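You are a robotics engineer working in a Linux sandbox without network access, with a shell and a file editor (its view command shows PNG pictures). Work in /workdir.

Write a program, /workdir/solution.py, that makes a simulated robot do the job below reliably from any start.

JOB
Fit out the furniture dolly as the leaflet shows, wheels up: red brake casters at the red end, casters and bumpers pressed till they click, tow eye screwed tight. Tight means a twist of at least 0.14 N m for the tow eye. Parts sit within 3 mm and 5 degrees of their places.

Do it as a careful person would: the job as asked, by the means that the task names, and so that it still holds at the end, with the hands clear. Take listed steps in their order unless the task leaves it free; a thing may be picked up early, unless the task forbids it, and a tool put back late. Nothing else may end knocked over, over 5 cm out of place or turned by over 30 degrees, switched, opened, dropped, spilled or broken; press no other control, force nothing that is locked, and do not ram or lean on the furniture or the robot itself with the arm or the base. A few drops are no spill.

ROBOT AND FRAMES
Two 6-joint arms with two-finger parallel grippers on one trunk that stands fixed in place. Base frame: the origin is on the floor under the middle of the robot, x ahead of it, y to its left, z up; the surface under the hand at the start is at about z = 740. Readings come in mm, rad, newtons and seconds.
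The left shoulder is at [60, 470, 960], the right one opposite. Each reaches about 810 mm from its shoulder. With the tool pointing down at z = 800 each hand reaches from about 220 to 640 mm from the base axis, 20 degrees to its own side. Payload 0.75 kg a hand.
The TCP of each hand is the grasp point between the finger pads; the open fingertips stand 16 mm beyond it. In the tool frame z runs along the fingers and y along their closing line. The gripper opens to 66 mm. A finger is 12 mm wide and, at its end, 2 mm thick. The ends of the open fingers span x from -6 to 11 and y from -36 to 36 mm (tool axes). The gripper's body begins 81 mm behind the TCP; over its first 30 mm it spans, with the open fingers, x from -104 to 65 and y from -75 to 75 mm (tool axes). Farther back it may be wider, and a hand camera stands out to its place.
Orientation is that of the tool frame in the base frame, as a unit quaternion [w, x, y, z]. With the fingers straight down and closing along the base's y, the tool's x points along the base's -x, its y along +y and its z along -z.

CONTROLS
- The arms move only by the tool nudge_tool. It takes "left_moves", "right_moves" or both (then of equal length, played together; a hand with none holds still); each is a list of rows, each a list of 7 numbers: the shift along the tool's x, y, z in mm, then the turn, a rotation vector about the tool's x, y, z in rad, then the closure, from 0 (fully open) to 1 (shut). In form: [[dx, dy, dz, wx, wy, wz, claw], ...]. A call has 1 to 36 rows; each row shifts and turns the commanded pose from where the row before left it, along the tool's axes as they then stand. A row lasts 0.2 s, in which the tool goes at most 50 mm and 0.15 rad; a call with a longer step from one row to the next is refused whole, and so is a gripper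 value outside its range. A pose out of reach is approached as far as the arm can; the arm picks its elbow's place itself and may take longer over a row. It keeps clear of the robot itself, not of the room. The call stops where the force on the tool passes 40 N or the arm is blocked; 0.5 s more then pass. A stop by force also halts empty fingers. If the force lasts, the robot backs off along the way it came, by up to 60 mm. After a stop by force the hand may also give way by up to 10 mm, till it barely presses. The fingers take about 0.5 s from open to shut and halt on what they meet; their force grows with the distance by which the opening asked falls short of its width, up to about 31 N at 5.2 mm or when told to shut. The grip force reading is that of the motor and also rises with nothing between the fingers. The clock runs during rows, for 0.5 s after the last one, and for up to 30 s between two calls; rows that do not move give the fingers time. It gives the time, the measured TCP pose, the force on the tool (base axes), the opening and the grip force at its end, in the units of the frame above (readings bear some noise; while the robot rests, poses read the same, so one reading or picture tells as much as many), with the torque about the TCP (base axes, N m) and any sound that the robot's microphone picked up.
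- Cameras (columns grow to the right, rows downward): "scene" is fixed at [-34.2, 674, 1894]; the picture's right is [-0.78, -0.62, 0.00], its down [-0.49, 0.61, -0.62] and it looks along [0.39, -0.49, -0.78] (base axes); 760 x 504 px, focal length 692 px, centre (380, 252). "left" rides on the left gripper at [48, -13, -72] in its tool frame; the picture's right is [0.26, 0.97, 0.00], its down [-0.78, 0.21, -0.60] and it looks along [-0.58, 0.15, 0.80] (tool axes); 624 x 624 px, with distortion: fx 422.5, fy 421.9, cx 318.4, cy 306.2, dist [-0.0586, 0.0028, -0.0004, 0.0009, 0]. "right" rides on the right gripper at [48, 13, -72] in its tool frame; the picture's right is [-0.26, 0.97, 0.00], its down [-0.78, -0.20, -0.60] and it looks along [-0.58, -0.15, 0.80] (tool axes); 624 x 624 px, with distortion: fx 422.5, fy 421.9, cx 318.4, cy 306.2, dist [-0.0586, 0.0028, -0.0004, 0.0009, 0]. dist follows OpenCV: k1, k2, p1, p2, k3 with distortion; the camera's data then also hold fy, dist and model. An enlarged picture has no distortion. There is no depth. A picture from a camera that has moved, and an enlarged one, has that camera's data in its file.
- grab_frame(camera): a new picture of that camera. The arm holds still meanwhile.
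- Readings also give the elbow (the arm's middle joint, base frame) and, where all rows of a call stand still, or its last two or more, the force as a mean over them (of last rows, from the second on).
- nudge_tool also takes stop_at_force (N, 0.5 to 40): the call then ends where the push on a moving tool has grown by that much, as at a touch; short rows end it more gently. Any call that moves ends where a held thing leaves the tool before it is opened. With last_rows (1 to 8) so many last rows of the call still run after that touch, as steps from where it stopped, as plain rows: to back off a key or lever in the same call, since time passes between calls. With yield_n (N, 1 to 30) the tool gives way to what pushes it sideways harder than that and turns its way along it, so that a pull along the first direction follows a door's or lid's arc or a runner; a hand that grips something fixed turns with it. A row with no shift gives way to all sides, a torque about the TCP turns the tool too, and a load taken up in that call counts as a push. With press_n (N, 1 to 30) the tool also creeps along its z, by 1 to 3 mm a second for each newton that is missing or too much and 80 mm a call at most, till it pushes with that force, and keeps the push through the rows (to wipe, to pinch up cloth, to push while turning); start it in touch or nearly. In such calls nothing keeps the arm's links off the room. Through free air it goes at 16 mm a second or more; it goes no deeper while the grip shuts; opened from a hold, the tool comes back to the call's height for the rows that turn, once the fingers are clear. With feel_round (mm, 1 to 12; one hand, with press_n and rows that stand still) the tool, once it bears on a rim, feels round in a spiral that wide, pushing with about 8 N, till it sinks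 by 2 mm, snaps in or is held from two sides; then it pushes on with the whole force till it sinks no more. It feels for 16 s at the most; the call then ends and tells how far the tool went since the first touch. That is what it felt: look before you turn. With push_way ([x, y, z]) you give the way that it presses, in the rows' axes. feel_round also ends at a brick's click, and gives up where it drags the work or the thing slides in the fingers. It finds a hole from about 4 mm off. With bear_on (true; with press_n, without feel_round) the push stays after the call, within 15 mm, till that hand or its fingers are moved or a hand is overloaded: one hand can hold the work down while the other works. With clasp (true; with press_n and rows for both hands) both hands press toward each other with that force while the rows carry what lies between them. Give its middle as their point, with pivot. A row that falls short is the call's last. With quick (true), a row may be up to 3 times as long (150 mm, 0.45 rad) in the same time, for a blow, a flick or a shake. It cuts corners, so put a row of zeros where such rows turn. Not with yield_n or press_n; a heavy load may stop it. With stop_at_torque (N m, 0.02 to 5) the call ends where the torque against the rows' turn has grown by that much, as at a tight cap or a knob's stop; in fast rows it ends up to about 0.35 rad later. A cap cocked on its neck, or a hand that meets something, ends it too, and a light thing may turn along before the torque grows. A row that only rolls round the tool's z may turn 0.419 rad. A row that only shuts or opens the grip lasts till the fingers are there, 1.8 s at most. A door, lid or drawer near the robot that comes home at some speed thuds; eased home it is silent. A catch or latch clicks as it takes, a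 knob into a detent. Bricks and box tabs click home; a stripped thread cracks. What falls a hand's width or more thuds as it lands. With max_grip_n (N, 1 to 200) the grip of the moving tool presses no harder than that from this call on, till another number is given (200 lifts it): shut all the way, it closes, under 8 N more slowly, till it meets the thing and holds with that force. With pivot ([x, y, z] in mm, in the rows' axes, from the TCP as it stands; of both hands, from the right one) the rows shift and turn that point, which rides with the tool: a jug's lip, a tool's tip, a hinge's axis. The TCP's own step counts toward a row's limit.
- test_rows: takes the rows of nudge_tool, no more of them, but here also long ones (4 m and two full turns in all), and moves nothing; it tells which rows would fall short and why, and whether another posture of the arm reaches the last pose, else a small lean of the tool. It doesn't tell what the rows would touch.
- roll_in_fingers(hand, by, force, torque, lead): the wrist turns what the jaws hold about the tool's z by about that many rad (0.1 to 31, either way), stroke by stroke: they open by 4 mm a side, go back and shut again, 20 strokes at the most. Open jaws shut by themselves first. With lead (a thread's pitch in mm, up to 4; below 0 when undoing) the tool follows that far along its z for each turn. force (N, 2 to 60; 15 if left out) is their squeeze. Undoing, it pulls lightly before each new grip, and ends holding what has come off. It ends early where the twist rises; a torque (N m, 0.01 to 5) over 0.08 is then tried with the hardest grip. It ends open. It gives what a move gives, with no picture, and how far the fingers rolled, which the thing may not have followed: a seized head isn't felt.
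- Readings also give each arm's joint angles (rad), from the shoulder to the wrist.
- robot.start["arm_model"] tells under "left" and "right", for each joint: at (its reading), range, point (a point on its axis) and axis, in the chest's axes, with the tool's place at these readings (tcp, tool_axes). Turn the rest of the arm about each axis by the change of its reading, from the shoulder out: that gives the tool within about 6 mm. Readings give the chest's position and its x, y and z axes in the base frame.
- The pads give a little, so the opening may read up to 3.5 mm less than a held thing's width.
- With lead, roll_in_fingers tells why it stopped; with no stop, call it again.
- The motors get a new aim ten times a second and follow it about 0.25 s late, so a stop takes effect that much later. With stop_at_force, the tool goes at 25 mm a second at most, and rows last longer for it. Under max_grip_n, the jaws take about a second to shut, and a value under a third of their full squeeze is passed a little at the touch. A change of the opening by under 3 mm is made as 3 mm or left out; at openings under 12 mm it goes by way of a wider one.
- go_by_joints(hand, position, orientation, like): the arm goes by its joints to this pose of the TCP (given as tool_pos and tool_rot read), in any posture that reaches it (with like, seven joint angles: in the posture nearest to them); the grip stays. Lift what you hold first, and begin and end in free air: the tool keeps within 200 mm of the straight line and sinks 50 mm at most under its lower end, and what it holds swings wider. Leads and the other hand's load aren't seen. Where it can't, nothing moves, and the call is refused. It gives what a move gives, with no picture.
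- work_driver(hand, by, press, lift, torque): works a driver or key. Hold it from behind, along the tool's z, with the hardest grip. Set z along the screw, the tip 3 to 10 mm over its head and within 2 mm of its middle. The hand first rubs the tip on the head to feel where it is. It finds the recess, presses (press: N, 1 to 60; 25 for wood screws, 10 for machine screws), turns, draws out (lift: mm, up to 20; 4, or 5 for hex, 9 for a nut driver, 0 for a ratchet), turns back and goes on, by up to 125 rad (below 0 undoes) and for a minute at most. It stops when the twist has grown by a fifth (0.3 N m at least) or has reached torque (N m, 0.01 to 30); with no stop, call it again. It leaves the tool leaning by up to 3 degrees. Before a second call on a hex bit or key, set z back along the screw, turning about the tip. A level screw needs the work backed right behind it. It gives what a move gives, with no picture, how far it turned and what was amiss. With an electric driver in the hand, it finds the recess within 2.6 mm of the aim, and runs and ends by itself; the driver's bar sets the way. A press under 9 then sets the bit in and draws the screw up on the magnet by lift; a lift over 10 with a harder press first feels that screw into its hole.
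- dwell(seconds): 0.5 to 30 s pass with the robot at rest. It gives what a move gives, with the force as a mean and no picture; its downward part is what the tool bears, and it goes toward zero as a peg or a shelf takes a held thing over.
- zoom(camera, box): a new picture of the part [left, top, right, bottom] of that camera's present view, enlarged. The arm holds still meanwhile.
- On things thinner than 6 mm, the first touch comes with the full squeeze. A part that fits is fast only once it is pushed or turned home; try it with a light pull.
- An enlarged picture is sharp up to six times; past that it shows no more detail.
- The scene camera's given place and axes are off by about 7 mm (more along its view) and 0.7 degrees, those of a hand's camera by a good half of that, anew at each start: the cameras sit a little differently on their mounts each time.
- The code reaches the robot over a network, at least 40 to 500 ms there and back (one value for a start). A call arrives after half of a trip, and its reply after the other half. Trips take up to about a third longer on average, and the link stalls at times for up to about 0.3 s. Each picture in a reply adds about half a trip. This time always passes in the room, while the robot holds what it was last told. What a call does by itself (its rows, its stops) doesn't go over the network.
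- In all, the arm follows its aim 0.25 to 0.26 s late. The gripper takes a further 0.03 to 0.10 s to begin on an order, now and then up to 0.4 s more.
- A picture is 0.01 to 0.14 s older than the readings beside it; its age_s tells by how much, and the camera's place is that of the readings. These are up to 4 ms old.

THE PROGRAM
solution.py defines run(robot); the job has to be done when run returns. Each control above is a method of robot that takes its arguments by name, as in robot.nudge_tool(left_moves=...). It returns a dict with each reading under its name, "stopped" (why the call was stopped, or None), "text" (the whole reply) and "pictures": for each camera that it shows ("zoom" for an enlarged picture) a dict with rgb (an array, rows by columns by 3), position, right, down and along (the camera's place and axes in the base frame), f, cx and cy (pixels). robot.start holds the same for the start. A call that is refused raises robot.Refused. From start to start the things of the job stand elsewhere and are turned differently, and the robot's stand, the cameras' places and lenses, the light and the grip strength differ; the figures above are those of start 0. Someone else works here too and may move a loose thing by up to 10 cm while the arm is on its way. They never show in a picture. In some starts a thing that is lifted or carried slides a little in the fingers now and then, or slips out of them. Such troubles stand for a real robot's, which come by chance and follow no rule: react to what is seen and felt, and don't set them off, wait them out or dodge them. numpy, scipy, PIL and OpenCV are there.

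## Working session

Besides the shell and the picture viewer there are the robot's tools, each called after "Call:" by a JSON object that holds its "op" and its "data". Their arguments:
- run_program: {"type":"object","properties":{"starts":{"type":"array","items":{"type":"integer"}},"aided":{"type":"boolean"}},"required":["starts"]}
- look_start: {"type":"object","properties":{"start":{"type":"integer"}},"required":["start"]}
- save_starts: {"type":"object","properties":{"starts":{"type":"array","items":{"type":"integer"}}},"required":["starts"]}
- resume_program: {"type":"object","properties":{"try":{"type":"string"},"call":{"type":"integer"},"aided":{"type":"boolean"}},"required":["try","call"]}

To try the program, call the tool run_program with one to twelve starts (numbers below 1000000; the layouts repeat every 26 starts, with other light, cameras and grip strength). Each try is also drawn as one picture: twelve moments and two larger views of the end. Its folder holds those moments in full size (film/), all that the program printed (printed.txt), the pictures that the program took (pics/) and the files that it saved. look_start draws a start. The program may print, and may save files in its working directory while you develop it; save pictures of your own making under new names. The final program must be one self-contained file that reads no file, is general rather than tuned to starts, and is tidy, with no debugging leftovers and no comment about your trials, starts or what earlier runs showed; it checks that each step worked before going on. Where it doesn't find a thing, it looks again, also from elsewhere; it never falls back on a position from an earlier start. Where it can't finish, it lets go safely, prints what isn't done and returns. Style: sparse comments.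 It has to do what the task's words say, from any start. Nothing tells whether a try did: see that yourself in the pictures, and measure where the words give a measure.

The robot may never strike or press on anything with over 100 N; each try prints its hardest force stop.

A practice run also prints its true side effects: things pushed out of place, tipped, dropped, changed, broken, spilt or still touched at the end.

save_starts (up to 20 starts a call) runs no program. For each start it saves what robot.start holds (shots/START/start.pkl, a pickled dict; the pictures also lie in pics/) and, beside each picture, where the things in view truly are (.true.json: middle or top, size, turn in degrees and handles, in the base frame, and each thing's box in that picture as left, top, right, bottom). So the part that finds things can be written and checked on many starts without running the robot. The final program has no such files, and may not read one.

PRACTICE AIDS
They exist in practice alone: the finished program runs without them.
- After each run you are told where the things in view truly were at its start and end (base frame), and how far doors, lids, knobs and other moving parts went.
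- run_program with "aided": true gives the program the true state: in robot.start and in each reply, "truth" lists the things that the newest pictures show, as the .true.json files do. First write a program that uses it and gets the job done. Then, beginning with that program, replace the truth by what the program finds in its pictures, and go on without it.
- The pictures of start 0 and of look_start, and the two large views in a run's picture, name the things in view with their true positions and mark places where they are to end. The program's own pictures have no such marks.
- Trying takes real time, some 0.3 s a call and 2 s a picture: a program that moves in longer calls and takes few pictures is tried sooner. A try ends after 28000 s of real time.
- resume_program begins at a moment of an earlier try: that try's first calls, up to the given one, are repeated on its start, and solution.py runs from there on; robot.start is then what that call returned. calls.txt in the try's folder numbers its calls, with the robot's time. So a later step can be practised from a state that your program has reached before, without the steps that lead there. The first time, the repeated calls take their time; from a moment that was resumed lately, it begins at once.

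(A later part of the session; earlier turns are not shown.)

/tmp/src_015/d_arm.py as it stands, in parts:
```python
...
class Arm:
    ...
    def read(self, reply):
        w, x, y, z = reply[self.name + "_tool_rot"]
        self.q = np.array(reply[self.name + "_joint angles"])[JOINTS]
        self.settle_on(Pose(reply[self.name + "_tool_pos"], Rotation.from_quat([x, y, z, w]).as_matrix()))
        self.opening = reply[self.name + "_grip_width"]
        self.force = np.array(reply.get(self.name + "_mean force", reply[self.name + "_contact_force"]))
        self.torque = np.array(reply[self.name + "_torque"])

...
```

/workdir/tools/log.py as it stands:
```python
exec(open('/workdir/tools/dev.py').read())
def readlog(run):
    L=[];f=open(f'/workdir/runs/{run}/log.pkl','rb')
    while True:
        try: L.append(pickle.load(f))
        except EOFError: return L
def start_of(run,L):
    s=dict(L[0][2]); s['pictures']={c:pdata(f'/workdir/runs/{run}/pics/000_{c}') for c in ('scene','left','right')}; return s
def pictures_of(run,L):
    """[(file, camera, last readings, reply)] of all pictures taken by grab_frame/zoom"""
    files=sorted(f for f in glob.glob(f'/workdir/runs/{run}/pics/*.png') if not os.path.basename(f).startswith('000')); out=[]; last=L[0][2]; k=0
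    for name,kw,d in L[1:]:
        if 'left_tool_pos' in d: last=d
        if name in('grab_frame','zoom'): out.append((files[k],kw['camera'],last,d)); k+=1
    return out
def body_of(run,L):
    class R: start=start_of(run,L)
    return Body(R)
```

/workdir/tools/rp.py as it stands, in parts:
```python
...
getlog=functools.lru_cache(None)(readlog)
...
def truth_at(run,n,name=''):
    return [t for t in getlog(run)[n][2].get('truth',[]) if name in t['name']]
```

```bash
cd /workdir; cut -c1-190 runs/015_start12/trace.txt | awk '$1>=108 && $1<=146'; ls runs/015_start12 | head -80 | tr '\n' ' '; cat tools/mont.py; cat tools/rp.py
```

```text
 108  264    . frame 0.86/372 moved [-1.6 -0.  -1.9] 0deg true[3, 2, 2]/0
 108  264    . bumper 0.88/411 moved [-0.3  0.2  0.1] 0deg true[2, 2, 0]/0
 108  264    . bumper 0.88/411 moved [-0.3  0.2 -7.9] 0deg true[2, 2, 0]/0
 108  264    . bumper 0.38/161 moved [ 1.2  0.2 -8.7] 1deg true[1, 2, -7]/0
 108  264   sits R bumper(367,-143,22|91/0) seat[152, 0] = 0.1
 108  264  press_home = True
 108  264  === fill eye cpu 62
 108  264  cheapest seat[0, -82] = (0.4 eye(526,268,34|101/1))
 108  264  take eye(526,268,34|101/1) True
 108  264   first  = (0.4 left grip-0)
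 111  276   . bushing block 0.98/360 moved [0.7 0.3 0.8] 0deg true[-1, 3, -1]/0
 111  276   . bushing 0.90/60 moved [1.3 0.6 0.7] 1deg true[-1, 2, -1]/0
 111  276   . eye 0.92/188 moved [-0.1  1.1  0.2] 1deg true[0, 3, 0]/0
 111  276   . eye 0.92/183 moved [0.  0.1 0. ] 1deg true[0, 3, -1]/0
 111  276   first  = (0.4 left grip-0)
 113  280   . eye 0.88/317 moved [-0.1 -0.4  0.1] 1deg true[0, 3, -1]/0
 115  283   trim 1 [0.7 0.7 1.7] -> [ 0.2 -0.8  0.3]
 116  285   grip [33.3]
 118  286   . eye 0.76/278 moved [ 0.3  0.3 -0.6] 1deg true[1, 3, 0]/0
 118  286  next left = (0.4 goal (282,8,41|171/0) None)
 118  286  screw_in L (282,8,41|171/0) seat[0, -82]
 118  286   approach L (282,8,41|176/0) 17.0
 120  292    . frame 0.98/330 moved [ 0.8 -0.6  2.7] 1deg true[1, 3, -3]/0
 120  292    . eye 0.78/288 moved [-0.2 -0.   0.3] 6deg true[2, 3, 1]/2
 122  294   . frame 1.01/280 moved [ 0.2 -0.8  0.3] 0deg true[1, 3, 0]/0
 122  294   . eye 0.82/281 moved [ 0.1 -0.2  0.3] 0deg true[1, 3, 1]/1
 123  296   trim 1 [-0.2  0.8 -2. ] -> [ 0.6  0.1 -0.7]
 124  298   lower to 13.7 f0: [-0.8  3.3 11.4] 1.9deg F [ 0.8 -2.5  3.3] open 33.1
 125  299   lower to 7.4 f0: [ 0.4 -0.2 10.5] 1.1deg F [-2.   1.9  8.5] open 33.1
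 126  301   lower to 4.0 f0: [ 0.7 -3.4 10.1] 0.4deg F [ 1.5 -6.3 12.8] open 33.1
 127  301   . frame 0.99/282 moved [-0.3  0.2 -0.1] 0deg true[1, 2, 0]/0
 127  301   . eye 0.53/273 moved [0.4 2.1 0.7] 5deg true[2, 2, 0]/8
 127  301   . eye 0.82/225 moved [-0.   1.1 -0.9] 1deg true[2, 2, 1]/8
 129  303   . frame 0.99/287 moved [ 0.   0.1 -0.2] 0deg true[1, 2, 0]/0
 129  303   . eye 0.83/232 moved [-0.1  0.2 -0.1] 0deg true[1, 2, 1]/10
 131  306   trim 1 [-0.8  0.6  1. ] -> [-0.2 -0.1 -0.6]
 132  306   . frame 1.00/265 moved [ 0.5 -0.1  0.1] 0deg true[1, 2, 0]/0
 132  306   . eye 0.83/215 moved [ 0.1 -0.1 -0. ] 0deg true[1, 3, 1]/9
 132  306   trim 0 [-0.2 -0.1 -0.6] -> [-0.2 -0.1 -0.6]
 133  308   lower to 13.5 f0: [ 0.8 -4.3 17. ] 8.3deg F [  5.9 -13.5  -2.3] open 33.1
 134  310   lower to 10.5 f0: [ 1.6 -2.5 13. ] 8.3deg F [ 1.1 -2.9  3. ] open 33.1
 135  311   lower to 9.0 f0: [ 0.2 -1.4  9.1] 8.6deg F [-1.4  4.2  4.1] open 33.1
 136  313     HEARD thud
 136  313     STOPPED stopped in row 3 (left hand): the held thing left the tool; the commanded pose is now the 
 136  313  !! Trouble screw_in stopped in row 3 (left hand): the held thing left the tool; the commanded pose i
 136  313  empty_hands 
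 139  318  === fill eye cpu 64
 141  320  scene_views 
 146  328  scene_views = 
calls.txt film film.png log.pkl pics printed.txt solution.py state0018.pkl state0042.pkl state0082.pkl state0108.pkl state0139.pkl state0197.pkl state0255.pkl state0314.pkl state0374.pkl state0433.pkl state0490.pkl state0550.pkl state0607.pkl trace.txt v0005.jpg v0007.jpg v0009.jpg v0011.jpg v0014.jpg v0016.jpg v0018.jpg v0021.jpg v0023.jpg v0027.jpg v0029.jpg v0031.jpg v0042.jpg v0044.jpg v0046.jpg v0051.jpg v0053.jpg v0063.jpg v0067.jpg v0080.jpg v0081.jpg v0084.jpg v0086.jpg v0090.jpg v0093.jpg v0095.jpg v0108.jpg v0111.jpg v0113.jpg v0118.jpg v0120.jpg v0122.jpg v0127.jpg v0129.jpg v0132.jpg v0148.jpg v0154.jpg v0156.jpg v0158.jpg v0162.jpg v0164.jpg v0179.jpg v0181.jpg v0183.jpg v0185.jpg v0187.jpg v0189.jpg v0191.jpg v0193.jpg v0206.jpg v0209.jpg v0212.jpg v0214.jpg v0216.jpg v0220.jpg v0222.jpg v0234.jpg v0237.jpg v0239.jpg import sys
from PIL import Image, ImageDraw
# mont.py cols scale files...
cols=int(sys.argv[1]); sc=float(sys.argv[2]); ims=[Image.open(f).convert('RGB') for f in sys.argv[3:]]
ims=[i.resize((int(i.width*sc),int(i.height*sc)),Image.LANCZOS) for i in ims]
w=max(i.width for i in ims);h=max(i.height for i in ims)
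W=Image.new('RGB',(w*cols,h*((len(ims)+cols-1)//cols)))
for k,i in enumerate(ims):
    ImageDraw.Draw(i).text((3,3),sys.argv[3+k].split('/')[-1],fill=(0,255,255)); W.paste(i,(k%cols*w,k//cols*h))
W.save('/tmp/a.png')
exec(open('/workdir/tools/log.py').read())
import functools
getlog=functools.lru_cache(None)(readlog)
def job_at(run,n):
    f=max(f for f in glob.glob(f'/workdir/runs/{run}/state*.pkl') if int(f[-8:-4])<=n)
    u=type('U',(pickle.Unpickler,),{'persistent_load':lambda s,k:None if k in('robot','none') else globals()[k.strip('_')]})
    job=u(open(f,'rb')).load()
    for h,arm in job.arms.items(): arm.errors=job.body.state[Body.SLOTS[h]]
    return job
@functools.lru_cache(None)
def picfiles(run):
    L=getlog(run); files=sorted((f for f in glob.glob(f'/workdir/runs/{run}/pics/*.png') if not os.path.basename(f).startswith('000')),key=lambda f:int(os.path.basename(f).split('_')[0]))
    return dict(zip([n for n,(c,k,d) in enumerate(L) if c in('grab_frame','zoom')],files))
def pic_at(job,run,n):
    L=getlog(run); last=next(d for c,k,d in L[n::-1] if 'left_tool_pos' in d)
    for a in job.arms.values(): a.read(last)
    return job.body.develop(L[n][1]['camera'],pdata(picfiles(run)[n]))
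def truth_at(run,n,name=''):
    return [t for t in getlog(run)[n][2].get('truth',[]) if name in t['name']]
```

```bash
cd /workdir; python3 tools/mont.py 3 0.62 runs/015_start12/v0{120,122,127,129,132,148}.jpg; cat runs/015_start12/printed.txt | head -30; cat > /tmp/q.py <<'E'
exec(open('/workdir/tools/rp.py').read())
L=getlog('015_start12')
for n in range(118,160):
    T=truth_at('015_start12',n,'eye')
    if T: print(n,L[n][0],[(t['centre'],t.get('tilt'),t.get('turn')) for t in T])
for n in range(119,137):
    d=L[n][2]
    if 'left_tool_pos' in d: print(n,d['left_tool_pos'],d['left_joint angles'],d['left_contact_force'])
E
python3 /tmp/q.py
```

```text
Not done: the tow eye; a bushing at the plain end; a bushing at the plain end; a bushing at the red end; a bushing at the red end; a plain caster at the plain end; a plain caster at the plain end; a brake caster at the red end; a brake caster at the red end
118 grab_frame [([526.0, 273.0, 811.0], 0, None)]
119 nudge_tool [([283.0, 49.0, 839.0], 2, None)]
120 grab_frame [([283.0, 49.0, 839.0], 2, None)]
121 nudge_tool [([284.0, 9.0, 815.0], 1, None)]
122 grab_frame [([284.0, 9.0, 815.0], 1, None)]
123 nudge_tool [([283.0, 10.0, 813.0], 1, None)]
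124 nudge_tool [([283.0, 13.0, 807.0], 1, None)]
125 nudge_tool [([284.0, 11.0, 806.0], 3, None)]
126 nudge_tool [([285.0, 8.0, 806.0], 8, None)]
127 grab_frame [([285.0, 8.0, 806.0], 8, None)]
128 nudge_tool [([284.0, 10.0, 810.0], 10, None)]
129 grab_frame [([283.0, 10.0, 810.0], 10, None)]
130 nudge_tool [([284.0, 5.0, 812.0], 9, None)]
131 nudge_tool [([284.0, 6.0, 814.0], 9, None)]
132 grab_frame [([284.0, 6.0, 814.0], 9, None)]
133 nudge_tool [([285.0, 3.0, 813.0], 8, None)]
134 nudge_tool [([286.0, 5.0, 810.0], 8, None)]
135 nudge_tool [([284.0, 7.0, 805.0], 9, None)]
136 nudge_tool [([211.0, 10.0, 64.0], 116, None)]
137 nudge_tool [([223.0, 14.0, 54.0], 101, None)]
138 nudge_tool [([223.0, 14.0, 54.0], 101, None)]
139 nudge_tool [([223.0, 14.0, 54.0], 101, None)]
140 nudge_tool [([223.0, 14.0, 54.0], 101, None)]
141 grab_frame [([223.0, 14.0, 54.0], 101, None)]
142 nudge_tool [([223.0, 14.0, 54.0], 101, None)]
143 grab_frame [([223.0, 14.0, 54.0], 101, None)]
119 [281.1, 43.3, 857.1] [1.112, 0.545, 0.0, 1.471, -0.051, 1.11, 2.651] [-5.8, 12.0, 0.5]
121 [282.2, 3.8, 833.4] [1.138, 0.691, 0.0, 1.292, -0.031, 1.136, 2.766] [1.9, -2.6, 3.8]
123 [281.4, 4.5, 832.1] [1.138, 0.693, 0.0, 1.295, -0.031, 1.134, 2.766] [0.3, -1.7, 2.7]
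124 [281.4, 7.8, 825.8] [1.134, 0.698, 0.0, 1.307, -0.031, 1.127, 2.77] [0.7, -2.7, 3.1]
125 [282.4, 4.7, 824.9] [1.134, 0.7, 0.0, 1.307, -0.03, 1.11, 2.768] [-2.8, 4.4, 9.3]
126 [282.6, 2.0, 824.5] [1.136, 0.7, 0.0, 1.309, -0.026, 1.093, 2.768] [0.4, -5.8, 14.0]
128 [282.0, 3.3, 828.2] [1.138, 0.712, 0.0, 1.271, -0.03, 1.154, 2.789] [-6.1, 13.4, -0.5]
130 [282.8, -1.2, 830.7] [1.141, 0.712, 0.0, 1.262, -0.037, 1.147, 2.796] [1.2, 0.4, -5.1]
131 [282.4, -0.6, 832.2] [1.141, 0.71, 0.0, 1.26, -0.035, 1.155, 2.803] [0.3, -1.9, -5.1]
133 [282.9, -2.8, 831.8] [1.141, 0.709, 0.0, 1.265, -0.03, 1.136, 2.8] [6.1, -14.7, -1.8]
134 [283.8, -1.0, 827.7] [1.136, 0.712, 0.0, 1.274, -0.028, 1.126, 2.794] [0.2, -0.3, 4.0]
135 [282.3, -0.1, 823.8] [1.14, 0.717, 0.0, 1.279, -0.033, 1.121, 2.793] [-3.3, 8.7, 4.8]
136 [281.4, 0.2, 816.4] [1.143, 0.731, 0.0, 1.279, -0.035, 1.115, 2.794] [-1.2, 2.8, -0.6]
```

View /tmp/a.png

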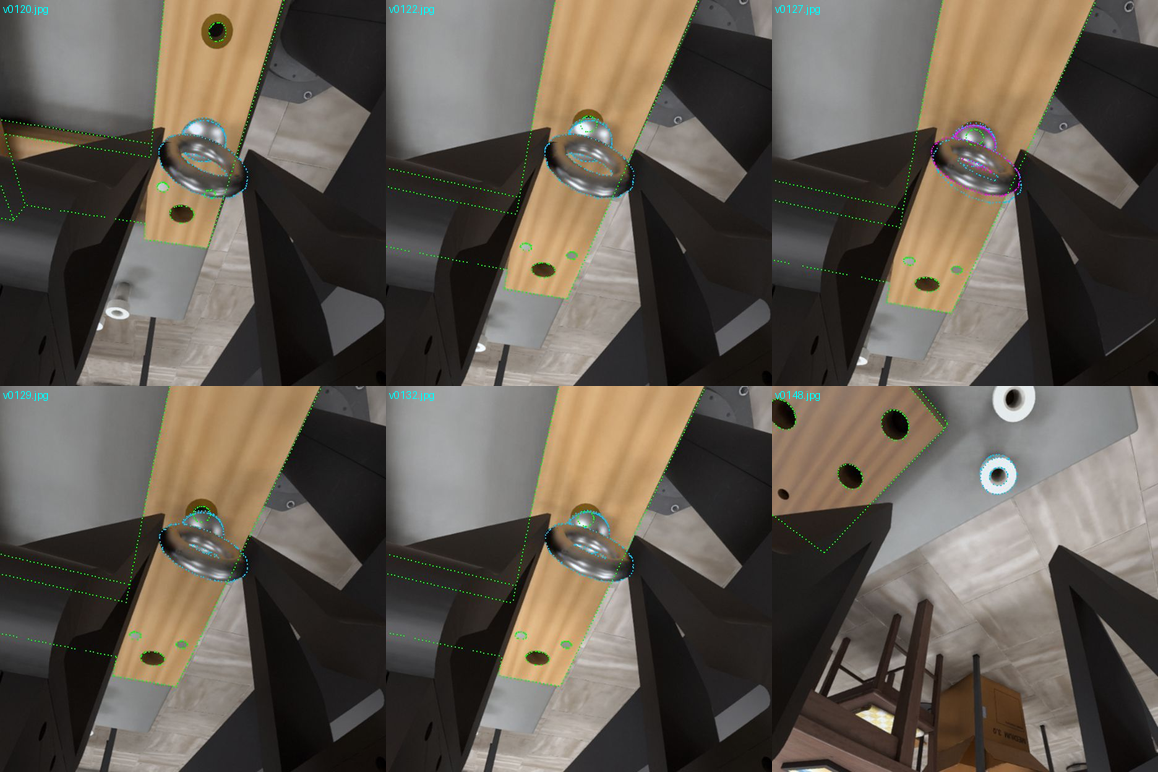

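```bash
cd /workdir; cut -c1-150 runs/015_start3/trace.txt | grep -v "^ *[0-9]* *[0-9]* *\. " | awk '/=== fill bushing/{f=1} f' | head -230
```

```text
 185  465  === fill bushing cpu 54
 185  465   first  = (inf left grip52)
 185  465   first  = (inf left grip52)
 185  465   first  = (inf left grip52)
 185  465   first  = (inf left grip52)
 185  465  cheapest seat[125, 82] = (inf bushing(336,104,29|-1/0))
 185  465  shift_frame seat[125, 82] inf
 185  465   cheapest seat[125, 82] = (1.4 bushing(336,104,29|-1/0))
 185  465   slide_frame (551,127,0|-83/0)->(491,67,0|-97/0)['(-108,-82,-696|-0/180)', '(108,-82,-696|0/148)']
 188  472    trim 0 [ 0.2 -0.2 -1.8] -> [ 0.2 -0.2 -1.8]
 189  473    trim 0 [-0.1 -0.3 -0.3] -> [-0.1 -0.3 -0.3]
 196  487    trim 4 [0.9 0.5 3.2] -> [-0.8 -0.4 -1.1]
 201  492    trim 4 [1. 1. 3.] -> [-0.4  0.1  2.1]
 202  494    grip [54.8, 54.8]
 210  513  shift_frame = True
 210  513  === fill bushing cpu 57
 210  513  cheapest seat[125, 82] = (1.4 bushing(336,104,29|-1/0))
 210  513  take bushing(336,104,29|-1/0) True
 210  513   first  = (1.4 right grip30)
 212  519   first  = (1.4 right grip30)
 216  525   trim 1 [-1.4 -0.4  0.1] -> [ 0.2 -0.2  0.8]
 217  527   grip [26.9]
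 219  528  next right = (1.2 goal (557,-68,41|-57/0) None)
 219  528  drop_in R (557,-68,41|-57/0) seat[125, 82]
 219  528   stand_in R (557,-68,41|-57/0)
 219  528    enter R (557,-68,41|-57/0)
 219  528     approach R (557,-68,41|-57/0) 34.0
 229  543     trim 6 [ 0.6 -1.3 -0.7] -> [-0.  -0.5 -1.7]
 230  545     lower to 31.7 f0: [-0.5 -0.  28.5] 0.4deg F [ 9.2  9.4 -3.5] open 26.9
 231  546     lower to 24.5 f0: [-1.3  0.3 24.8] 0.2deg F [-1.8  0.9  4.3] open 26.9
 232  548     lower to 20.8 f0: [-0.8  0.6 24.4] 0.2deg F [-15.4 -13.2   6.1] open 26.9
 233  549     lower to 17.9 f0: [ 1.   0.8 23.7] 0.3deg F [-15.2 -13.8   7. ] open 26.9
 234  551     lower to 15.0 f0: [ 0.9  0.5 21.3] 0.3deg F [-4.7 -3.1  9.5] open 26.9
 234  551    enter = (557,-67,41|-57/0)
 235  553    lower to 2.0 f0: [ 3.1  0.3 17.7] 1.4deg F [-4.1  1.2 18.6] open 26.9
 236  555    lower to 2.0 f5: [ 3.   0.2 17.4] 1.1deg F [-7.4 -3.2 21.3] open 26.9
 239  558   sits R bushing(557,-67,41|-57/0) seat[125, 82] = None
 239  558  drop_in = False
 239  558  === fill bushing cpu 60
 239  558  cheapest seat[125, 82] = (2.6 bushing(557,-67,41|-57/0))
 239  558  take bushing(557,-67,41|-57/0) True
 239  558   first  = (2.6 right grip30)
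 241  562   first  = (4.7 right grip42)
 244  568   trim 0 [ 0.4  0.1 -0.7] -> [ 0.4  0.1 -0.7]
 245  569   grip [26.9]
 247  571  next right = (1.7 goal (556,-68,41|-57/0) None)
 247  571  drop_in R (556,-68,41|-57/0) seat[125, 82]
 247  571   stand_in R (556,-68,41|-57/0)
 247  571    enter R (556,-68,41|-57/0)
 247  571     approach R (556,-68,41|-57/0) 34.0
 257  584     trim 6 [-0.4  2.6 -1.9] -> [ 0.8  1.4 -0.4]
 260  588     trim 2 [ 0.8  1.3 -0.5] -> [-0.  -0.4 -0.7]
 261  589     lower to 30.7 f0: [ 0.9  0.1 31.2] 0.1deg F [ -9.9 -11.8   2.2] open 26.9
 262  590     lower to 27.2 f0: [ 2.4 -0.1 28.5] 0.7deg F [1.3 2.9 5. ] open 26.9
 263  592     lower to 24.5 f0: [ 2.4 -0.  28.5] 0.7deg F [-0.8 -2.6  6.8] open 26.9
 264  593     lower to 22.0 f0: [ 2.5  0.3 28.7] 0.8deg F [-3.2 -3.   7.8] open 26.9
 272  603     trim 6 [-0.4 -1.  -4.8] -> [-0.4  0.  -0.2]
 273  604     lower to 30.2 f0: [ 0.6 -0.3 31.6] 0.4deg F [ -7.6 -10.1   2.4] open 26.9
 274  606     lower to 27.6 f0: [ 0.4  0.9 29.2] 0.4deg F [ -9.3 -11.2   2.3] open 26.9
 275  607     lower to 25.2 f0: [ 1.   1.7 28.6] 0.7deg F [0.8 1.2 4.8] open 26.9
 276  608     lower to 22.1 f0: [ 1.8  1.8 28.5] 1.1deg F [0.2 2.5 7.1] open 26.9
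 279  612     trim 1 [ 2.5  3.7 -0.6] -> [-0.3  0.5 -1.4]
 280  613     lower to 31.4 f0: [ 0.7  0.6 34.2] 0.6deg F [ -8.3 -10.8   1.7] open 26.9
 281  615     lower to 27.7 f0: [ 1.6  2.5 31.6] 0.9deg F [-6.4 -7.6  2.9] open 26.9
 282  616     lower to 27.6 f0: [ 0.  -0.7 29.1] 0.2deg F [0.4 0.7 2.8] open 26.9
 283  618     lower to 25.1 f0: [ 1.2  0.5 28.9] 0.5deg F [-0.2  1.2  5.8] open 26.9
 284  619     lower to 22.4 f0: [ 3.   1.5 28.9] 1.0deg F [-2.5 -2.6  6.8] open 26.9
 285  621     lower to 19.9 f0: [ 3.9  1.6 28.8] 0.8deg F [-11.1 -12.6   5.8] open 26.9
 286  623     lower to 17.3 f0: [ 4.   1.7 28.7] 1.3deg F [-0.9  0.2 10.3] open 26.9
 290  627     trim 2 [-2.9 -0.4 -2.8] -> [-0.6 -0.  -1.8]
 291  629     lower to 31.8 f0: [-0.9  0.8 32. ] 0.2deg F [10.7 13.4 -4.6] open 26.9
 292  630     lower to 28.0 f0: [-0.3 -0.2 29.6] 0.1deg F [-2.3 -2.3  2.2] open 26.9
 293  632     lower to 25.6 f0: [ 1.1 -0.3 29.2] 0.2deg F [ -8.4 -10.2   2.5] open 26.9
 294  633     lower to 22.7 f0: [ 0.   1.1 26.3] 0.1deg F [1.5 1.8 3.4] open 26.9
 295  634     lower to 22.3 f0: [-0.   1.  24.2] 0.2deg F [-1.1 -1.2  5.8] open 26.9
 296  636     lower to 20.2 f0: [-0.   0.9 24.1] 0.3deg F [-4.2 -3.3  6.7] open 26.9
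 297  638     lower to 17.6 f0: [ 1.8  1.1 23.4] 0.9deg F [-13.4 -13.8   7.9] open 26.7
 297  638    enter = (554,-68,41|-58/0)
 298  640    lower to 2.0 f0: [ 4.   0.1 18.1] 1.1deg F [-18.1 -16.1  15.8] open 26.7
 299  642    lower to 2.0 f5: [ 3.9  0.2 17.7] 1.2deg F [-2.3 -0.6 20.5] open 26.7
 302  645   sits R bushing(554,-68,41|-58/0) seat[125, 82] = None
 302  645  drop_in = False
 302  645  === fill bushing cpu 66
 302  645  cheapest seat[125, 82] = (2.3 bushing(555,-68,41|-58/0))
 302  645  take bushing(555,-68,41|-58/0) True
 302  645   first  = (2.3 right grip30)
 304  649   first  = (3.7 right grip30)
 310  658   trim 3 [ 1.7 -1.6  1.1] -> [-0.4 -0.1 -1.2]
 311  659   grip [26.0]
 313  661  next right = (1.4 goal (554,-69,41|-78/0) None)
 313  661  drop_in R (554,-69,41|-78/0) seat[125, 82]
 313  661   stand_in R (554,-69,41|-78/0)
 313  661    enter R (554,-69,41|-78/0)
 313  661     approach R (554,-69,41|-78/0) 34.0
 314  664        STOPPED stopped in row 5 (right hand): the force on the tool passed its limit at 40 N (the reading
 314  664     !! Trouble approach stopped in row 5 (right hand): the force on the tool passed its limit at 40 N (t
 314  664  empty_hands 
 316  666   lay_down R
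 316  666    set_down R (333,45,28|0/0)
 320  673     trim 2 [-1.3  1.  -0.8] -> [-0.2  0.3 -1.2]
 321  674     lower to 7.2 f0: [2.2 0.2 7.3] 0.3deg F [ 0.4 -0.8  2.8] open 25.6
 322  676     lower to 3.3 f0: [ 0.2 -0.3  2.9] 0.1deg F [0.3 0.3 3.4] open 25.6
 323  677     lower to -1.1 f0: [0.7 0.9 1.2] 0.4deg F [0.  0.1 5.9] open 25.6
 324  678     lower to -2.8 f0: [0.9 1.2 1.2] 0.5deg F [-2.2 -4.7  7. ] open 25.6
 325  680     lower to -5.3 f0: [0.7 1.4 1.2] 0.4deg F [-3.4 -6.4  9. ] open 25.6
 329  687  === fill bushing cpu 67
 329  687  cheapest seat[125, 82] = (1.2 bushing(333,45,28|0/0))
 329  687  take bushing(333,45,28|0/0) True
 329  687   first  = (1.2 right grip30)
 331  690   first  = (1.1 right grip30)
 338  700   trim 4 [ 1.3 -0.   1.4] -> [-0.8 -2.4 -1.6]
 339  702   grip [26.9]
 341  703  next right = (1.2 goal (554,-69,41|-58/0) None)
 341  703  drop_in R (554,-69,41|-58/0) seat[125, 82]
 341  703   stand_in R (554,-69,41|-58/0)
 341  703    enter R (554,-69,41|-58/0)
 341  703     approach R (554,-69,41|-58/0) 34.0
 351  718     trim 6 [-1.9  0.4 -1.1] -> [ 0.   0.2 -0.4]
 352  719     lower to 30.4 f0: [-0.4  0.7 30.7] 0.3deg F [3.2 2.8 2.8] open 26.7
 353  720     lower to 26.7 f0: [-0.8  0.1 24.4] 0.3deg F [-0.5  0.1  4.3] open 26.7
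 354  722     lower to 20.4 f0: [-0.4  0.7 23.3] 0.3deg F [-4.4 -2.9  6.9] open 26.7
 355  724     lower to 17.5 f0: [ 1.2  0.8 22.1] 0.6deg F [-10.6 -10.2   6.9] open 26.7
 356  725     lower to 15.0 f0: [ 1.4  0.6 21. ] 0.6deg F [-4.5 -3.1  9.2] open 26.7
 356  725    enter = (542,-75,41|-60/0)
 357  727    lower to 2.0 f0: [ 3.   0.3 17.8] 1.0deg F [-6.6 -1.9 19.4] open 26.9
 358  729    lower to 2.0 f5: [ 1.5 -0.1 15.5] 0.5deg F [-11.6  -9.5  20.9] open 26.7
 361  733   sits R bushing(542,-75,41|-60/0) seat[125, 82] = None
 361  733  drop_in = False
 361  733  === fill bushing cpu 69
 361  733  cheapest seat[125, 82] = (3.2 bushing(334,297,28|0/0))
 361  733  take bushing(334,297,28|0/0) True
 361  733   first  = (3.2 left grip42)
 364  744   first  = (3.2 left grip42)
 367  750   trim 0 [-0.7  0.7 -0.1] -> [-0.7  0.7 -0.1]
 368  751   grip [26.7]
 370  752  next left = (3.2 goal (541,-76,41|-120/0) None)
 370  752  drop_in L (541,-76,41|-120/0) seat[125, 82]
 370  752   stand_in L (541,-76,41|-120/0)
 370  752    enter L (541,-76,41|-120/0)
 370  752     approach L (541,-76,41|-120/0) 34.0
 380  770     trim 5 [6.6 3.8 5.3] -> [0.4 0.1 0.9]
 381  770     trim 0 [0.3 0.5 1.1] -> [0.3 0.5 1.1]
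 382  773     lower to 28.9 f0: [ 1.6 -0.5 32.7] 0.5deg F [ 14.2 -13.6  -3.8] open 25.8
 383  774     lower to 26.2 f0: [ 0.8  0.  27.4] 0.3deg F [-6.2  7.9  2.5] open 25.8
 384  776     lower to 23.4 f0: [ 1.5 -0.7 27.2] 0.5deg F [-5.8  5.9  4.9] open 25.8
 385  778     lower to 20.7 f0: [ 1.5 -1.  27.2] 0.5deg F [-4.5  6.   5.7] open 25.8
 386  779     lower to 18.2 f0: [ 2.5 -2.4 27.2] 1.3deg F [ 2.2 -2.9  5.5] open 25.8
 387  781     lower to 15.7 f0: [ 2.4 -2.5 27.1] 1.1deg F [-11.6  12.9   8.4] open 25.8
 395  792     trim 6 [ 0.1 -0.2 -3.1] -> [-0.2 -0.1  1.6]
 396  793     lower to 28.4 f0: [-0.9  0.4 28.5] 0.4deg F [-14.3  14.4   2.1] open 25.8
 397  794     lower to 24.5 f0: [ 1.8  0.1 27.2] 0.4deg F [-12.1  12.8   4.6] open 25.8
 398  796     lower to 20.7 f0: [ 2.3 -1.4 27. ] 0.8deg F [ 4.3 -2.4  6.5] open 25.8
 399  798     lower to 18.0 f0: [ 2.5 -1.9 27. ] 1.0deg F [-4.2  5.9  7.9] open 25.8
 407  808     trim 6 [3.3 0.2 2.2] -> [-2.1 -0.3 -3. ]
 410  812     trim 2 [-2.4 -0.1 -3. ] -> [ 0.1 -0.3 -0.7]
 411  813     lower to 30.7 f0: [ 1.2  0.3 33.3] 0.2deg F [-13.3  14.9   2. ] open 25.8
 412  814     lower to 26.8 f0: [ 1.4  0.3 29.6] 0.0deg F [-12.3  13.5   3.5] open 25.8
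 413  816     lower to 25.6 f0: [ 0.6 -1.2 27.2] 0.7deg F [ 2.8 -3.9  4. ] open 25.8
 414  817     lower to 23.2 f0: [ 0.6 -1.6 27. ] 0.5deg F [-13.2  15.    3. ] open 25.8
 415  819     lower to 20.5 f0: [ 0.9 -2.5 26.9] 1.0deg F [ 1.2 -0.3  5.8] open 25.8
 416  820     lower to 17.9 f0: [ 1.2 -2.7 26.9] 1.1deg F [-1.3  1.3  8.1] open 25.8
 419  825     trim 1 [-2.3 -0.7  0.4] -> [0.2 0.1 0.9]
 420  826     lower to 29.1 f0: [-2.   0.6 28.2] 0.4deg F [ 5.2 -4.4  2.5] open 25.8
 421  828     lower to 24.2 f0: [ 1.1 -0.1 26.9] 0.3deg F [-12.   12.1   3.5] open 25.8
 422  829     lower to 20.4 f0: [ 1.6 -0.7 26.8] 0.7deg F [ 1.1 -0.6  6.3] open 25.8
 423  831     lower to 17.8 f0: [ 1.8 -1.  26.9] 0.6deg F [-11.2  13.1   7.6] open 25.8
 429  838     trim 4 [3.4 1.  0.3] -> [-0.1  0.1 -1.2]
 430  840     lower to 31.2 f0: [ 2.9 -0.5 36.1] 0.8deg F [-11.7  12.5   1.6] open 25.8
 431  841     lower to 29.6 f0: [-0.4  0.5 30.4] 0.1deg F [ 0.7 -0.3  3. ] open 25.8
 432  843     lower to 26.4 f0: [ 0.2 -0.7 26.9] 0.2deg F [-11.3  13.    3.9] open 25.8
 433  844     lower to 22.9 f0: [ 0.4 -2.3 26.9] 1.0deg F [ 3.3 -4.6  6.7] open 25.8
 434  846     lower to 20.4 f0: [ 1.6 -1.9 26.9] 1.0deg F [-7.9  7.7  5.2] open 25.8
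 435  847     lower to 17.9 f0: [ 2.8 -2.7 27. ] 1.6deg F [-4.3  3.2  5.1] open 25.8
 436  849     lower to 15.5 f0: [ 2.5 -3.2 26.9] 1.3deg F [-9.4 10.7  7.5] open 25.8
 441  855     trim 3 [ 3.3 -3.1  1.9] -> [ 0.4  0.4 -0.1]
 442  857     lower to 30.1 f0: [ 0.4  0.8 29.3] 0.2deg F [-13.5  14.4   2.4] open 25.8
 443  858     lower to 25.3 f0: [ 0.6 -1.4 26.8] 0.2deg F [-12.6  15.1   3.3] open 25.8
 444  860     lower to 22.8 f0: [ 1.5 -2.1 26.9] 1.0deg F [ 7.  -8.9  5.9] open 25.8
 445  861     lower to 20.4 f0: [ 1.6 -2.  26.9] 1.0deg F [-2.8  1.9  6.7] open 25.8
 446  863     lower to 17.9 f0: [ 1.5 -1.9 26.7] 0.8deg F [-2.9  2.6  7.7] open 25.8
 452  870     trim 3 [-1.8  1.1 -4.2] -> [ 0.  -0.3 -0.8]
 453  870     trim 0 [-0.2 -0.  -0.7] -> [-0.2 -0.  -0.7]
 454  873     lower to 30.7 f0: [ 0.3 -2.1 37.3] 0.7deg F [-12.2  13.1   2.1] open 25.8
 455  874     lower to 30.8 f0: [ 0.6 -2.3 37.8] 0.7deg F [-11.9  13.4   2.8] open 25.8
 456  876     lower to 28.8 f0: [-0.7 -1.9 32.6] 0.3deg F [-4.2  4.3  3.3] open 25.8
 457  878     lower to 28.6 f0: [ 3.9  1.7 31.3] 0.5deg F [ 2.7 -3.1  3.5] open 25.8
 458  879     lower to 24.8 f0: [ 0.2  1.1 26.7] 0.2deg F [-7.2  8.2  4.7] open 25.8
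 459  880     lower to 22.7 f0: [ 1.5 -0.6 26.9] 0.5deg F [-12.2  13.8   6. ] open 25.8
 460  882     lower to 20.4 f0: [ 2.3 -2.7 27. ] 1.3deg F [-7.9  9.7  6.9] open 25.8
 461  884     lower to 18.0 f0: [ 3.1 -2.6 26.9] 1.4deg F [ 4.2 -5.   9.3] open 25.8
 462  885    !! Trouble enter the bushing does not go into its hole
 462  885  empty_hands 
 464  888   lay_down L
 464  888    set_down L (335,296,28|-0/0)
 468  898     trim 1 [-1.1  5.4 -5.1] -> [ 0.3 -1.2 -0.1]
 469  900     lower to 6.1 f0: [ 1.1 -2.1  6.4] 0.5deg F [-4.6  6.   4.4] open 25.8
 470  901     lower to 2.4 f0: [ 0.6 -0.3  1.8] 0.2deg F [ 1.2 -1.6  3.5] open 25.8
 471  902     lower to -2.2 f0: [ 0.2  0.2 -0.6] 0.2deg F [-0.8 -1.2  7.8] open 25.8
 472  904     lower to -4.0 f0: [ 1.4 -0.9 -0.9] 0.2deg F [-7.1  8.6 13.3] open 25.8
 473  906     lower to -6.5 f0: [ 1.3 -1.  -1. ] 0.5deg F [ 1.6 -3.3 13.9] open 25.8
 477  912  === fill bushing cpu 84
 477  912   first  = (4.7 right grip30)
 477  912   first  = (5.9 left grip-18)
 477  912   first  = (5.9 left grip-0)
 477  912   first  = (5.8 left grip52)
 477  912  cheapest seat[125, 82] = (4.7 bushing(549,-77,41|-60/0))
 477  912  take bushing(549,-77,41|-60/0) True
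 477  912   first  = (4.7 right grip30)
 480  922  !! Trouble take the bushing is not where it was
 480  922  empty_hands 
 482  927  === fill bushing cpu 86
 484  930  scene_views 
 489  937  scene_views = 
 489  937   first  = (6.2 left grip-18)
 489  937   first  = (5.9 left grip52)
 489  937   first  = (5.3 left grip52)
 489  937   first  = (inf left grip52)
 489  937  cheapest seat[125, 82] = (5.3 bushing(335,296,28|-0/0))
 489  937  take bushing(335,296,28|-0/0) True
 489  937   first  = (5.3 left grip52)
 491  947   first  = (5.3 left grip52)
 494  953   trim 0 [-1.   0.4  0.5] -> [-1.   0.4  0.5]
 495  955   grip [25.8]
 497  956  next left = (7.4 goal (548,-78,41|-120/0) None)
 497  956  drop_in L (548,-78,41|-120/0) seat[125, 82]
 497  956   stand_in L (548,-78,41|-120/0)
 497  956    enter L (548,-78,41|-120/0)
 497  956     approach L (548,-78,41|-120/0) 34.0
 499  965     !! Lost approach the place for a part is not where it was
 500  968  scene_views 
```

```bash
cd /workdir; cut -c1-150 runs/015_start3/trace.txt | awk '$1>=210 && $1<=245' | grep " \. "; cat > /tmp/q.py <<'E'
exec(open('/workdir/tools/rp.py').read())
R='015_start3'
L=getlog(R)
print(L[0][2]['truth'])
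for n in list(range(219,248))+list(range(296,315))+list(range(350,362)):
    T=[t for t in truth_at(R,n) if 'frame' in t['name'] or 'caster bushing' in t['name'] and t['centre'][0]>500 and t['centre'][1]<0]
    if T: print(n,L[n][0][:5],[(t['name'][-5:],t['centre'],t.get('tilt'),t.get('yaw',t.get('turn_deg'))) for t in T])
E
python3 /tmp/q.py;  python3 tools/mont.py 3 0.62 runs/015_start3/v0{221,223,239,241,302,361}.jpg
```

```text
 212  519   . bushing 0.93/82 moved [-0.7  0.5  1.1] 1deg true[-2, -1, -2]/0
 212  519   . bushing 0.95/85 moved [-0.3 -0.2  0.3] 0deg true[-2, -1, -2]/0
 214  522   . bushing 0.90/137 moved [ 1.3  0.7 -0.8] 1deg true[-3, -1, -1]/0
 219  528   . bushing 0.89/117 moved [0.2 0.1 1.2] 0deg true[-3, -1, 0]/1
 221  533      . frame 1.00/376 moved [ 0.2  0.2 -0.6] 0deg true[-4, -1, 1]/0
 221  533      . bushing 0.84/116 moved [ 0.1  0.1 -0.1] 0deg true[-2, -1, -2]/1
 223  535     . frame 0.92/461 moved [0.3 0.  0.2] 0deg true[-4, -1, 0]/0
 223  535     . bushing 0.70/99 moved [-0.7  0.2  0.4] 0deg true[-1, 0, -2]/0
 223  535     . bushing 0.71/99 moved [-0.7  0.2  0.4] 0deg true[-1, 0, -2]/0
 223  535     . bushing 0.71/99 moved [-3.5  0.5 -0.7] 35deg true[-1, 0, -2]/0
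 239  558    . frame 0.89/377 moved [ 0.2 -0.1 -0.9] 0deg true[-4, -1, 1]/0
 239  558    . bushing 0.18/29 moved [ 0.2 -3.4  4.8] 1deg true[-2, 3, 11]/10
 239  558    . bushing 0.19/30 moved [-0.4 -3.1 -2.6] 1deg true[-1, 3, 11]/10
 239  558    . bushing 0.83/116 moved [3.4 0.3 0.7] 9deg true[-3, 0, -1]/10
 241  562   . caster block 0.99/168 moved [-0.4  1.8  1.5] 0deg true[-2, 0, 1]/0
 241  562   . bushing 0.67/58 moved [13.7  1.5  7.9] 5deg true[-15, -2, 8]/10
 241  562   . plain caster 0.73/145 moved [-1.2  0.7 -0.6] 4deg true[-2, -1, 0]/0
 241  562   . bushing 0.71/58 moved [-0.7 -0.1  0.4] 2deg true[-14, -2, 8]/10
 243  565   . bushing 0.80/139 moved [-10.5  -1.9   8.6] 4deg true[-3, 0, -1]/10
[{'name': 'dolly frame', 'centre': [550.0, 127.0, 760.0], 'size': [320.0, 220.0, 41.0], 'yaw': -83.0, 'tilt': 0, 'foot_top_z': [740.0, 781.0]}, {'name': 'caster bushing', 'centre': [330.0, 296.0, 759.0], 'size': [28.0, 27.0, 38.0], 'yaw': 49.0, 'tilt': 0, 'foot_top_z': [740.0, 778.0]}, {'name': 'caster bushing', 'centre': [333.0, 104.0, 759.0], 'size': [28.0, 27.0, 38.0], 'yaw': -39.0, 'tilt': 0, 'foot_top_z': [740.0, 778.0]}, {'name': 'caster bushing', 'centre': [627.0, 439.0, 764.0], 'size': [28.0, 27.0, 38.0], 'yaw': 91.0, 'tilt': 5, 'foot_top_z': [744.0, 784.0]}, {'name': 'caster bushing', 'centre': [410.0, 350.0, 759.0], 'size': [28.0, 27.0, 38.0], 'yaw': -2.0, 'tilt': 0, 'foot_top_z': [740.0, 778.0]}, {'name': 'plain caster', 'centre': [504.0, -146.0, 784.0], 'size': [37.0, 32.0, 80.0], 'yaw': -3.0, 'tilt': 0, 'foot_top_z': [744.0, 824.0]}, {'name': 'plain caster', 'centre': [500.0, -216.0, 784.0], 'size': [37.0, 32.0, 80.0], 'yaw': -3.0, 'tilt': 0, 'foot_top_z': [744.0, 824.0]}, {'name': 'brake caster', 'centre': [593.0, -151.0, 784.0], 'size': [56.0, 32.0, 80.0], 'yaw':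 -3.0, 'tilt': 0, 'foot_top_z': [744.0, 824.0]}, {'name': 'brake caster', 'centre': [590.0, -221.0, 784.0], 'size': [56.0, 32.0, 80.0], 'yaw': -3.0, 'tilt': 0, 'foot_top_z': [744.0, 824.0]}, {'name': 'end bumper', 'centre': [377.0, 440.0, 753.0], 'size': [34.0, 80.0, 26.0], 'yaw': -83.0, 'tilt': 0, 'foot_top_z': [740.0, 766.0]}, {'name': 'end bumper', 'centre': [367.0, -113.0, 753.0], 'size': [34.0, 80.0, 26.0], 'yaw': -95.0, 'tilt': 0, 'foot_top_z': [740.0, 766.0]}, {'name': 'tow eye', 'centre': [599.0, 375.0, 789.0], 'size': [38.0, 20.0, 51.0], 'yaw': -95.0, 'tilt': 0, 'foot_top_z': [763.0, 814.0]}, {'name': 'caster wheel', 'centre': [516.0, -147.0, 817.0], 'moves': 'turns', 'axis': [0.05, 1.0, 0.0], 'pivot': [516.0, -147.0, 817.0], 'now': -0.0, 'shut_open': [0.0, 360.0]}, {'name': 'caster wheel', 'centre': [512.0, -217.0, 817.0], 'moves': 'turns', 'axis': [0.05, 1.0, 0.0], 'pivot': [512.0, -217.0, 817.0], 'now': -0.0, 'shut_open': [0.0, 360.0]}, {'name': 'bushing block', 'centre': [545.0, 380.0, 757.0], 'size': [110.0, 160.0, 34.0], 'yaw': -95.0, 'tilt': 0, 'foot_top_z': [740.0, 774.0]}, {'name': 'caster wheel', 'centre': [595.0, -151.0, 817.0], 'moves': 'turns', 'axis': [0.05, 1.0, 0.0], 'pivot': [595.0, -151.0, 817.0], 'now': 0.0, 'shut_open': [0.0, 360.0]}]
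219 grab_ [('frame', [487.0, 66.0, 760.0], 0, -97.0)]
220 nudge [('frame', [487.0, 66.0, 760.0], 0, -97.0), ('shing', [520.0, -69.0, 833.0], 1, -96.0)]
221 grab_ [('frame', [487.0, 66.0, 760.0], 0, -97.0), ('shing', [520.0, -69.0, 833.0], 1, -96.0)]
222 nudge [('frame', [487.0, 66.0, 760.0], 0, -97.0), ('shing', [555.0, -67.0, 805.0], 0, -95.0)]
223 grab_ [('frame', [487.0, 66.0, 760.0], 0, -97.0), ('shing', [555.0, -67.0, 805.0], 0, -95.0)]
224 nudge [('frame', [487.0, 66.0, 760.0], 0, -97.0), ('shing', [555.0, -71.0, 802.0], 1, -96.0)]
225 nudge [('frame', [487.0, 66.0, 760.0], 0, -97.0), ('shing', [555.0, -66.0, 808.0], 1, -96.0)]
226 nudge [('frame', [487.0, 66.0, 760.0], 0, -97.0), ('shing', [553.0, -69.0, 799.0], 1, -96.0)]
227 nudge [('frame', [487.0, 66.0, 760.0], 0, -97.0), ('shing', [556.0, -69.0, 806.0], 1, -96.0)]
228 nudge [('frame', [487.0, 66.0, 760.0], 0, -97.0), ('shing', [555.0, -68.0, 807.0], 0, -96.0)]
229 nudge [('frame', [487.0, 66.0, 760.0], 0, -97.0), ('shing', [555.0, -68.0, 806.0], 1, -96.0)]
230 nudge [('frame', [487.0, 66.0, 760.0], 0, -97.0), ('shing', [555.0, -69.0, 799.0], 1, -95.0)]
231 nudge [('frame', [487.0, 66.0, 760.0], 0, -97.0), ('shing', [554.0, -68.0, 796.0], 0, -96.0)]
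232 nudge [('frame', [487.0, 66.0, 760.0], 0, -97.0), ('shing', [554.0, -68.0, 795.0], 1, -95.0)]
233 nudge [('frame', [487.0, 66.0, 760.0], 0, -97.0), ('shing', [555.0, -68.0, 795.0], 4, -95.0)]
234 nudge [('frame', [487.0, 66.0, 760.0], 0, -97.0), ('shing', [555.0, -68.0, 792.0], 4, -95.0)]
235 nudge [('frame', [487.0, 66.0, 760.0], 0, -97.0), ('shing', [555.0, -68.0, 790.0], 11, -94.0)]
236 nudge [('frame', [487.0, 66.0, 760.0], 0, -97.0), ('shing', [555.0, -68.0, 789.0], 11, -94.0)]
237 nudge [('frame', [487.0, 66.0, 760.0], 0, -97.0), ('shing', [555.0, -68.0, 788.0], 10, -96.0)]
238 nudge [('frame', [487.0, 66.0, 760.0], 0, -97.0), ('shing', [555.0, -68.0, 788.0], 10, -96.0)]
239 grab_ [('frame', [487.0, 66.0, 760.0], 0, -97.0), ('shing', [555.0, -68.0, 788.0], 10, -96.0)]
240 nudge [('frame', [487.0, 66.0, 760.0], 0, -97.0), ('shing', [555.0, -68.0, 788.0], 10, -96.0)]
241 grab_ [('frame', [487.0, 66.0, 760.0], 0, -97.0), ('shing', [555.0, -68.0, 788.0], 10, -96.0)]
242 nudge [('frame', [487.0, 66.0, 760.0], 0, -97.0), ('shing', [555.0, -68.0, 788.0], 10, -96.0)]
243 grab_ [('frame', [487.0, 66.0, 760.0], 0, -97.0), ('shing', [555.0, -68.0, 788.0], 10, -96.0)]
244 nudge [('frame', [487.0, 66.0, 760.0], 0, -97.0), ('shing', [555.0, -68.0, 788.0], 10, -96.0)]
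245 nudge [('frame', [487.0, 66.0, 760.0], 0, -97.0), ('shing', [555.0, -68.0, 788.0], 10, -96.0)]
246 nudge [('frame', [485.0, 65.0, 760.0], 0, -98.0), ('shing', [554.0, -69.0, 827.0], 10, -96.0)]
247 grab_ [('frame', [485.0, 65.0, 760.0], 0, -98.0), ('shing', [555.0, -69.0, 828.0], 10, -96.0)]
296 nudge [('frame', [485.0, 65.0, 760.0], 0, -98.0), ('shing', [550.0, -69.0, 795.0], 1, -93.0)]
297 nudge [('frame', [485.0, 65.0, 760.0], 0, -98.0), ('shing', [551.0, -69.0, 795.0], 2, -93.0)]
298 nudge [('frame', [485.0, 65.0, 760.0], 0, -98.0), ('shing', [552.0, -69.0, 790.0], 10, -91.0)]
299 nudge [('frame', [485.0, 65.0, 760.0], 0, -98.0), ('shing', [552.0, -69.0, 790.0], 10, -91.0)]
300 nudge [('frame', [485.0, 65.0, 760.0], 0, -98.0), ('shing', [552.0, -69.0, 788.0], 9, -93.0)]
301 nudge [('frame', [485.0, 65.0, 760.0], 0, -98.0), ('shing', [552.0, -69.0, 788.0], 9, -93.0)]
302 grab_ [('frame', [485.0, 65.0, 760.0], 0, -98.0), ('shing', [552.0, -69.0, 788.0], 9, -93.0)]
303 nudge [('frame', [485.0, 65.0, 760.0], 0, -98.0), ('shing', [552.0, -69.0, 788.0], 9, -93.0)]
304 grab_ [('frame', [485.0, 65.0, 760.0], 0, -98.0), ('shing', [552.0, -69.0, 788.0], 9, -93.0)]
305 nudge [('frame', [485.0, 65.0, 760.0], 0, -98.0), ('shing', [552.0, -69.0, 788.0], 9, -93.0)]
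306 grab_ [('frame', [485.0, 65.0, 760.0], 0, -98.0), ('shing', [552.0, -69.0, 788.0], 9, -93.0)]
307 nudge [('frame', [485.0, 65.0, 760.0], 0, -98.0), ('shing', [552.0, -69.0, 788.0], 9, -93.0)]
308 nudge [('frame', [485.0, 65.0, 760.0], 0, -98.0), ('shing', [552.0, -69.0, 788.0], 9, -93.0)]
309 nudge [('frame', [485.0, 65.0, 760.0], 0, -98.0), ('shing', [552.0, -69.0, 788.0], 9, -93.0)]
310 nudge [('frame', [485.0, 65.0, 760.0], 0, -98.0), ('shing', [552.0, -69.0, 788.0], 9, -93.0)]
311 nudge [('frame', [485.0, 65.0, 760.0], 0, -98.0), ('shing', [552.0, -69.0, 788.0], 9, -93.0)]
312 nudge [('frame', [481.0, 64.0, 769.0], 3, -99.0), ('shing', [544.0, -71.0, 803.0], 9, -94.0)]
313 grab_ [('frame', [481.0, 64.0, 769.0], 3, -99.0), ('shing', [544.0, -71.0, 803.0], 9, -94.0)]
314 nudge [('frame', [477.0, 60.0, 761.0], 0, -100.0), ('shing', [537.0, -74.0, 808.0], 9, -96.0)]
350 nudge [('frame', [477.0, 60.0, 760.0], 0, -100.0), ('shing', [538.0, -77.0, 806.0], 1, -96.0)]
351 nudge [('frame', [477.0, 60.0, 760.0], 0, -100.0), ('shing', [537.0, -78.0, 805.0], 1, -96.0)]
352 nudge [('frame', [477.0, 60.0, 760.0], 0, -100.0), ('shing', [537.0, -77.0, 802.0], 0, -96.0)]
353 nudge [('frame', [477.0, 60.0, 760.0], 0, -100.0), ('shing', [536.0, -78.0, 796.0], 1, -96.0)]
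354 nudge [('frame', [477.0, 60.0, 760.0], 0, -100.0), ('shing', [536.0, -77.0, 794.0], 0, -95.0)]
355 nudge [('frame', [477.0, 60.0, 760.0], 0, -100.0), ('shing', [537.0, -77.0, 793.0], 4, -95.0)]
356 nudge [('frame', [477.0, 60.0, 760.0], 0, -100.0), ('shing', [537.0, -77.0, 792.0], 4, -95.0)]
357 nudge [('frame', [477.0, 60.0, 760.0], 0, -100.0), ('shing', [538.0, -77.0, 790.0], 10, -94.0)]
358 nudge [('frame', [477.0, 60.0, 760.0], 0, -100.0), ('shing', [537.0, -77.0, 788.0], 8, -94.0)]
359 nudge [('frame', [477.0, 60.0, 760.0], 0, -100.0), ('shing', [537.0, -77.0, 788.0], 8, -94.0)]
360 nudge [('frame', [477.0, 60.0, 760.0], 0, -100.0), ('shing', [537.0, -77.0, 788.0], 8, -94.0)]
361 grab_ [('frame', [477.0, 60.0, 760.0], 0, -100.0), ('shing', [537.0, -77.0, 788.0], 8, -94.0)]
```

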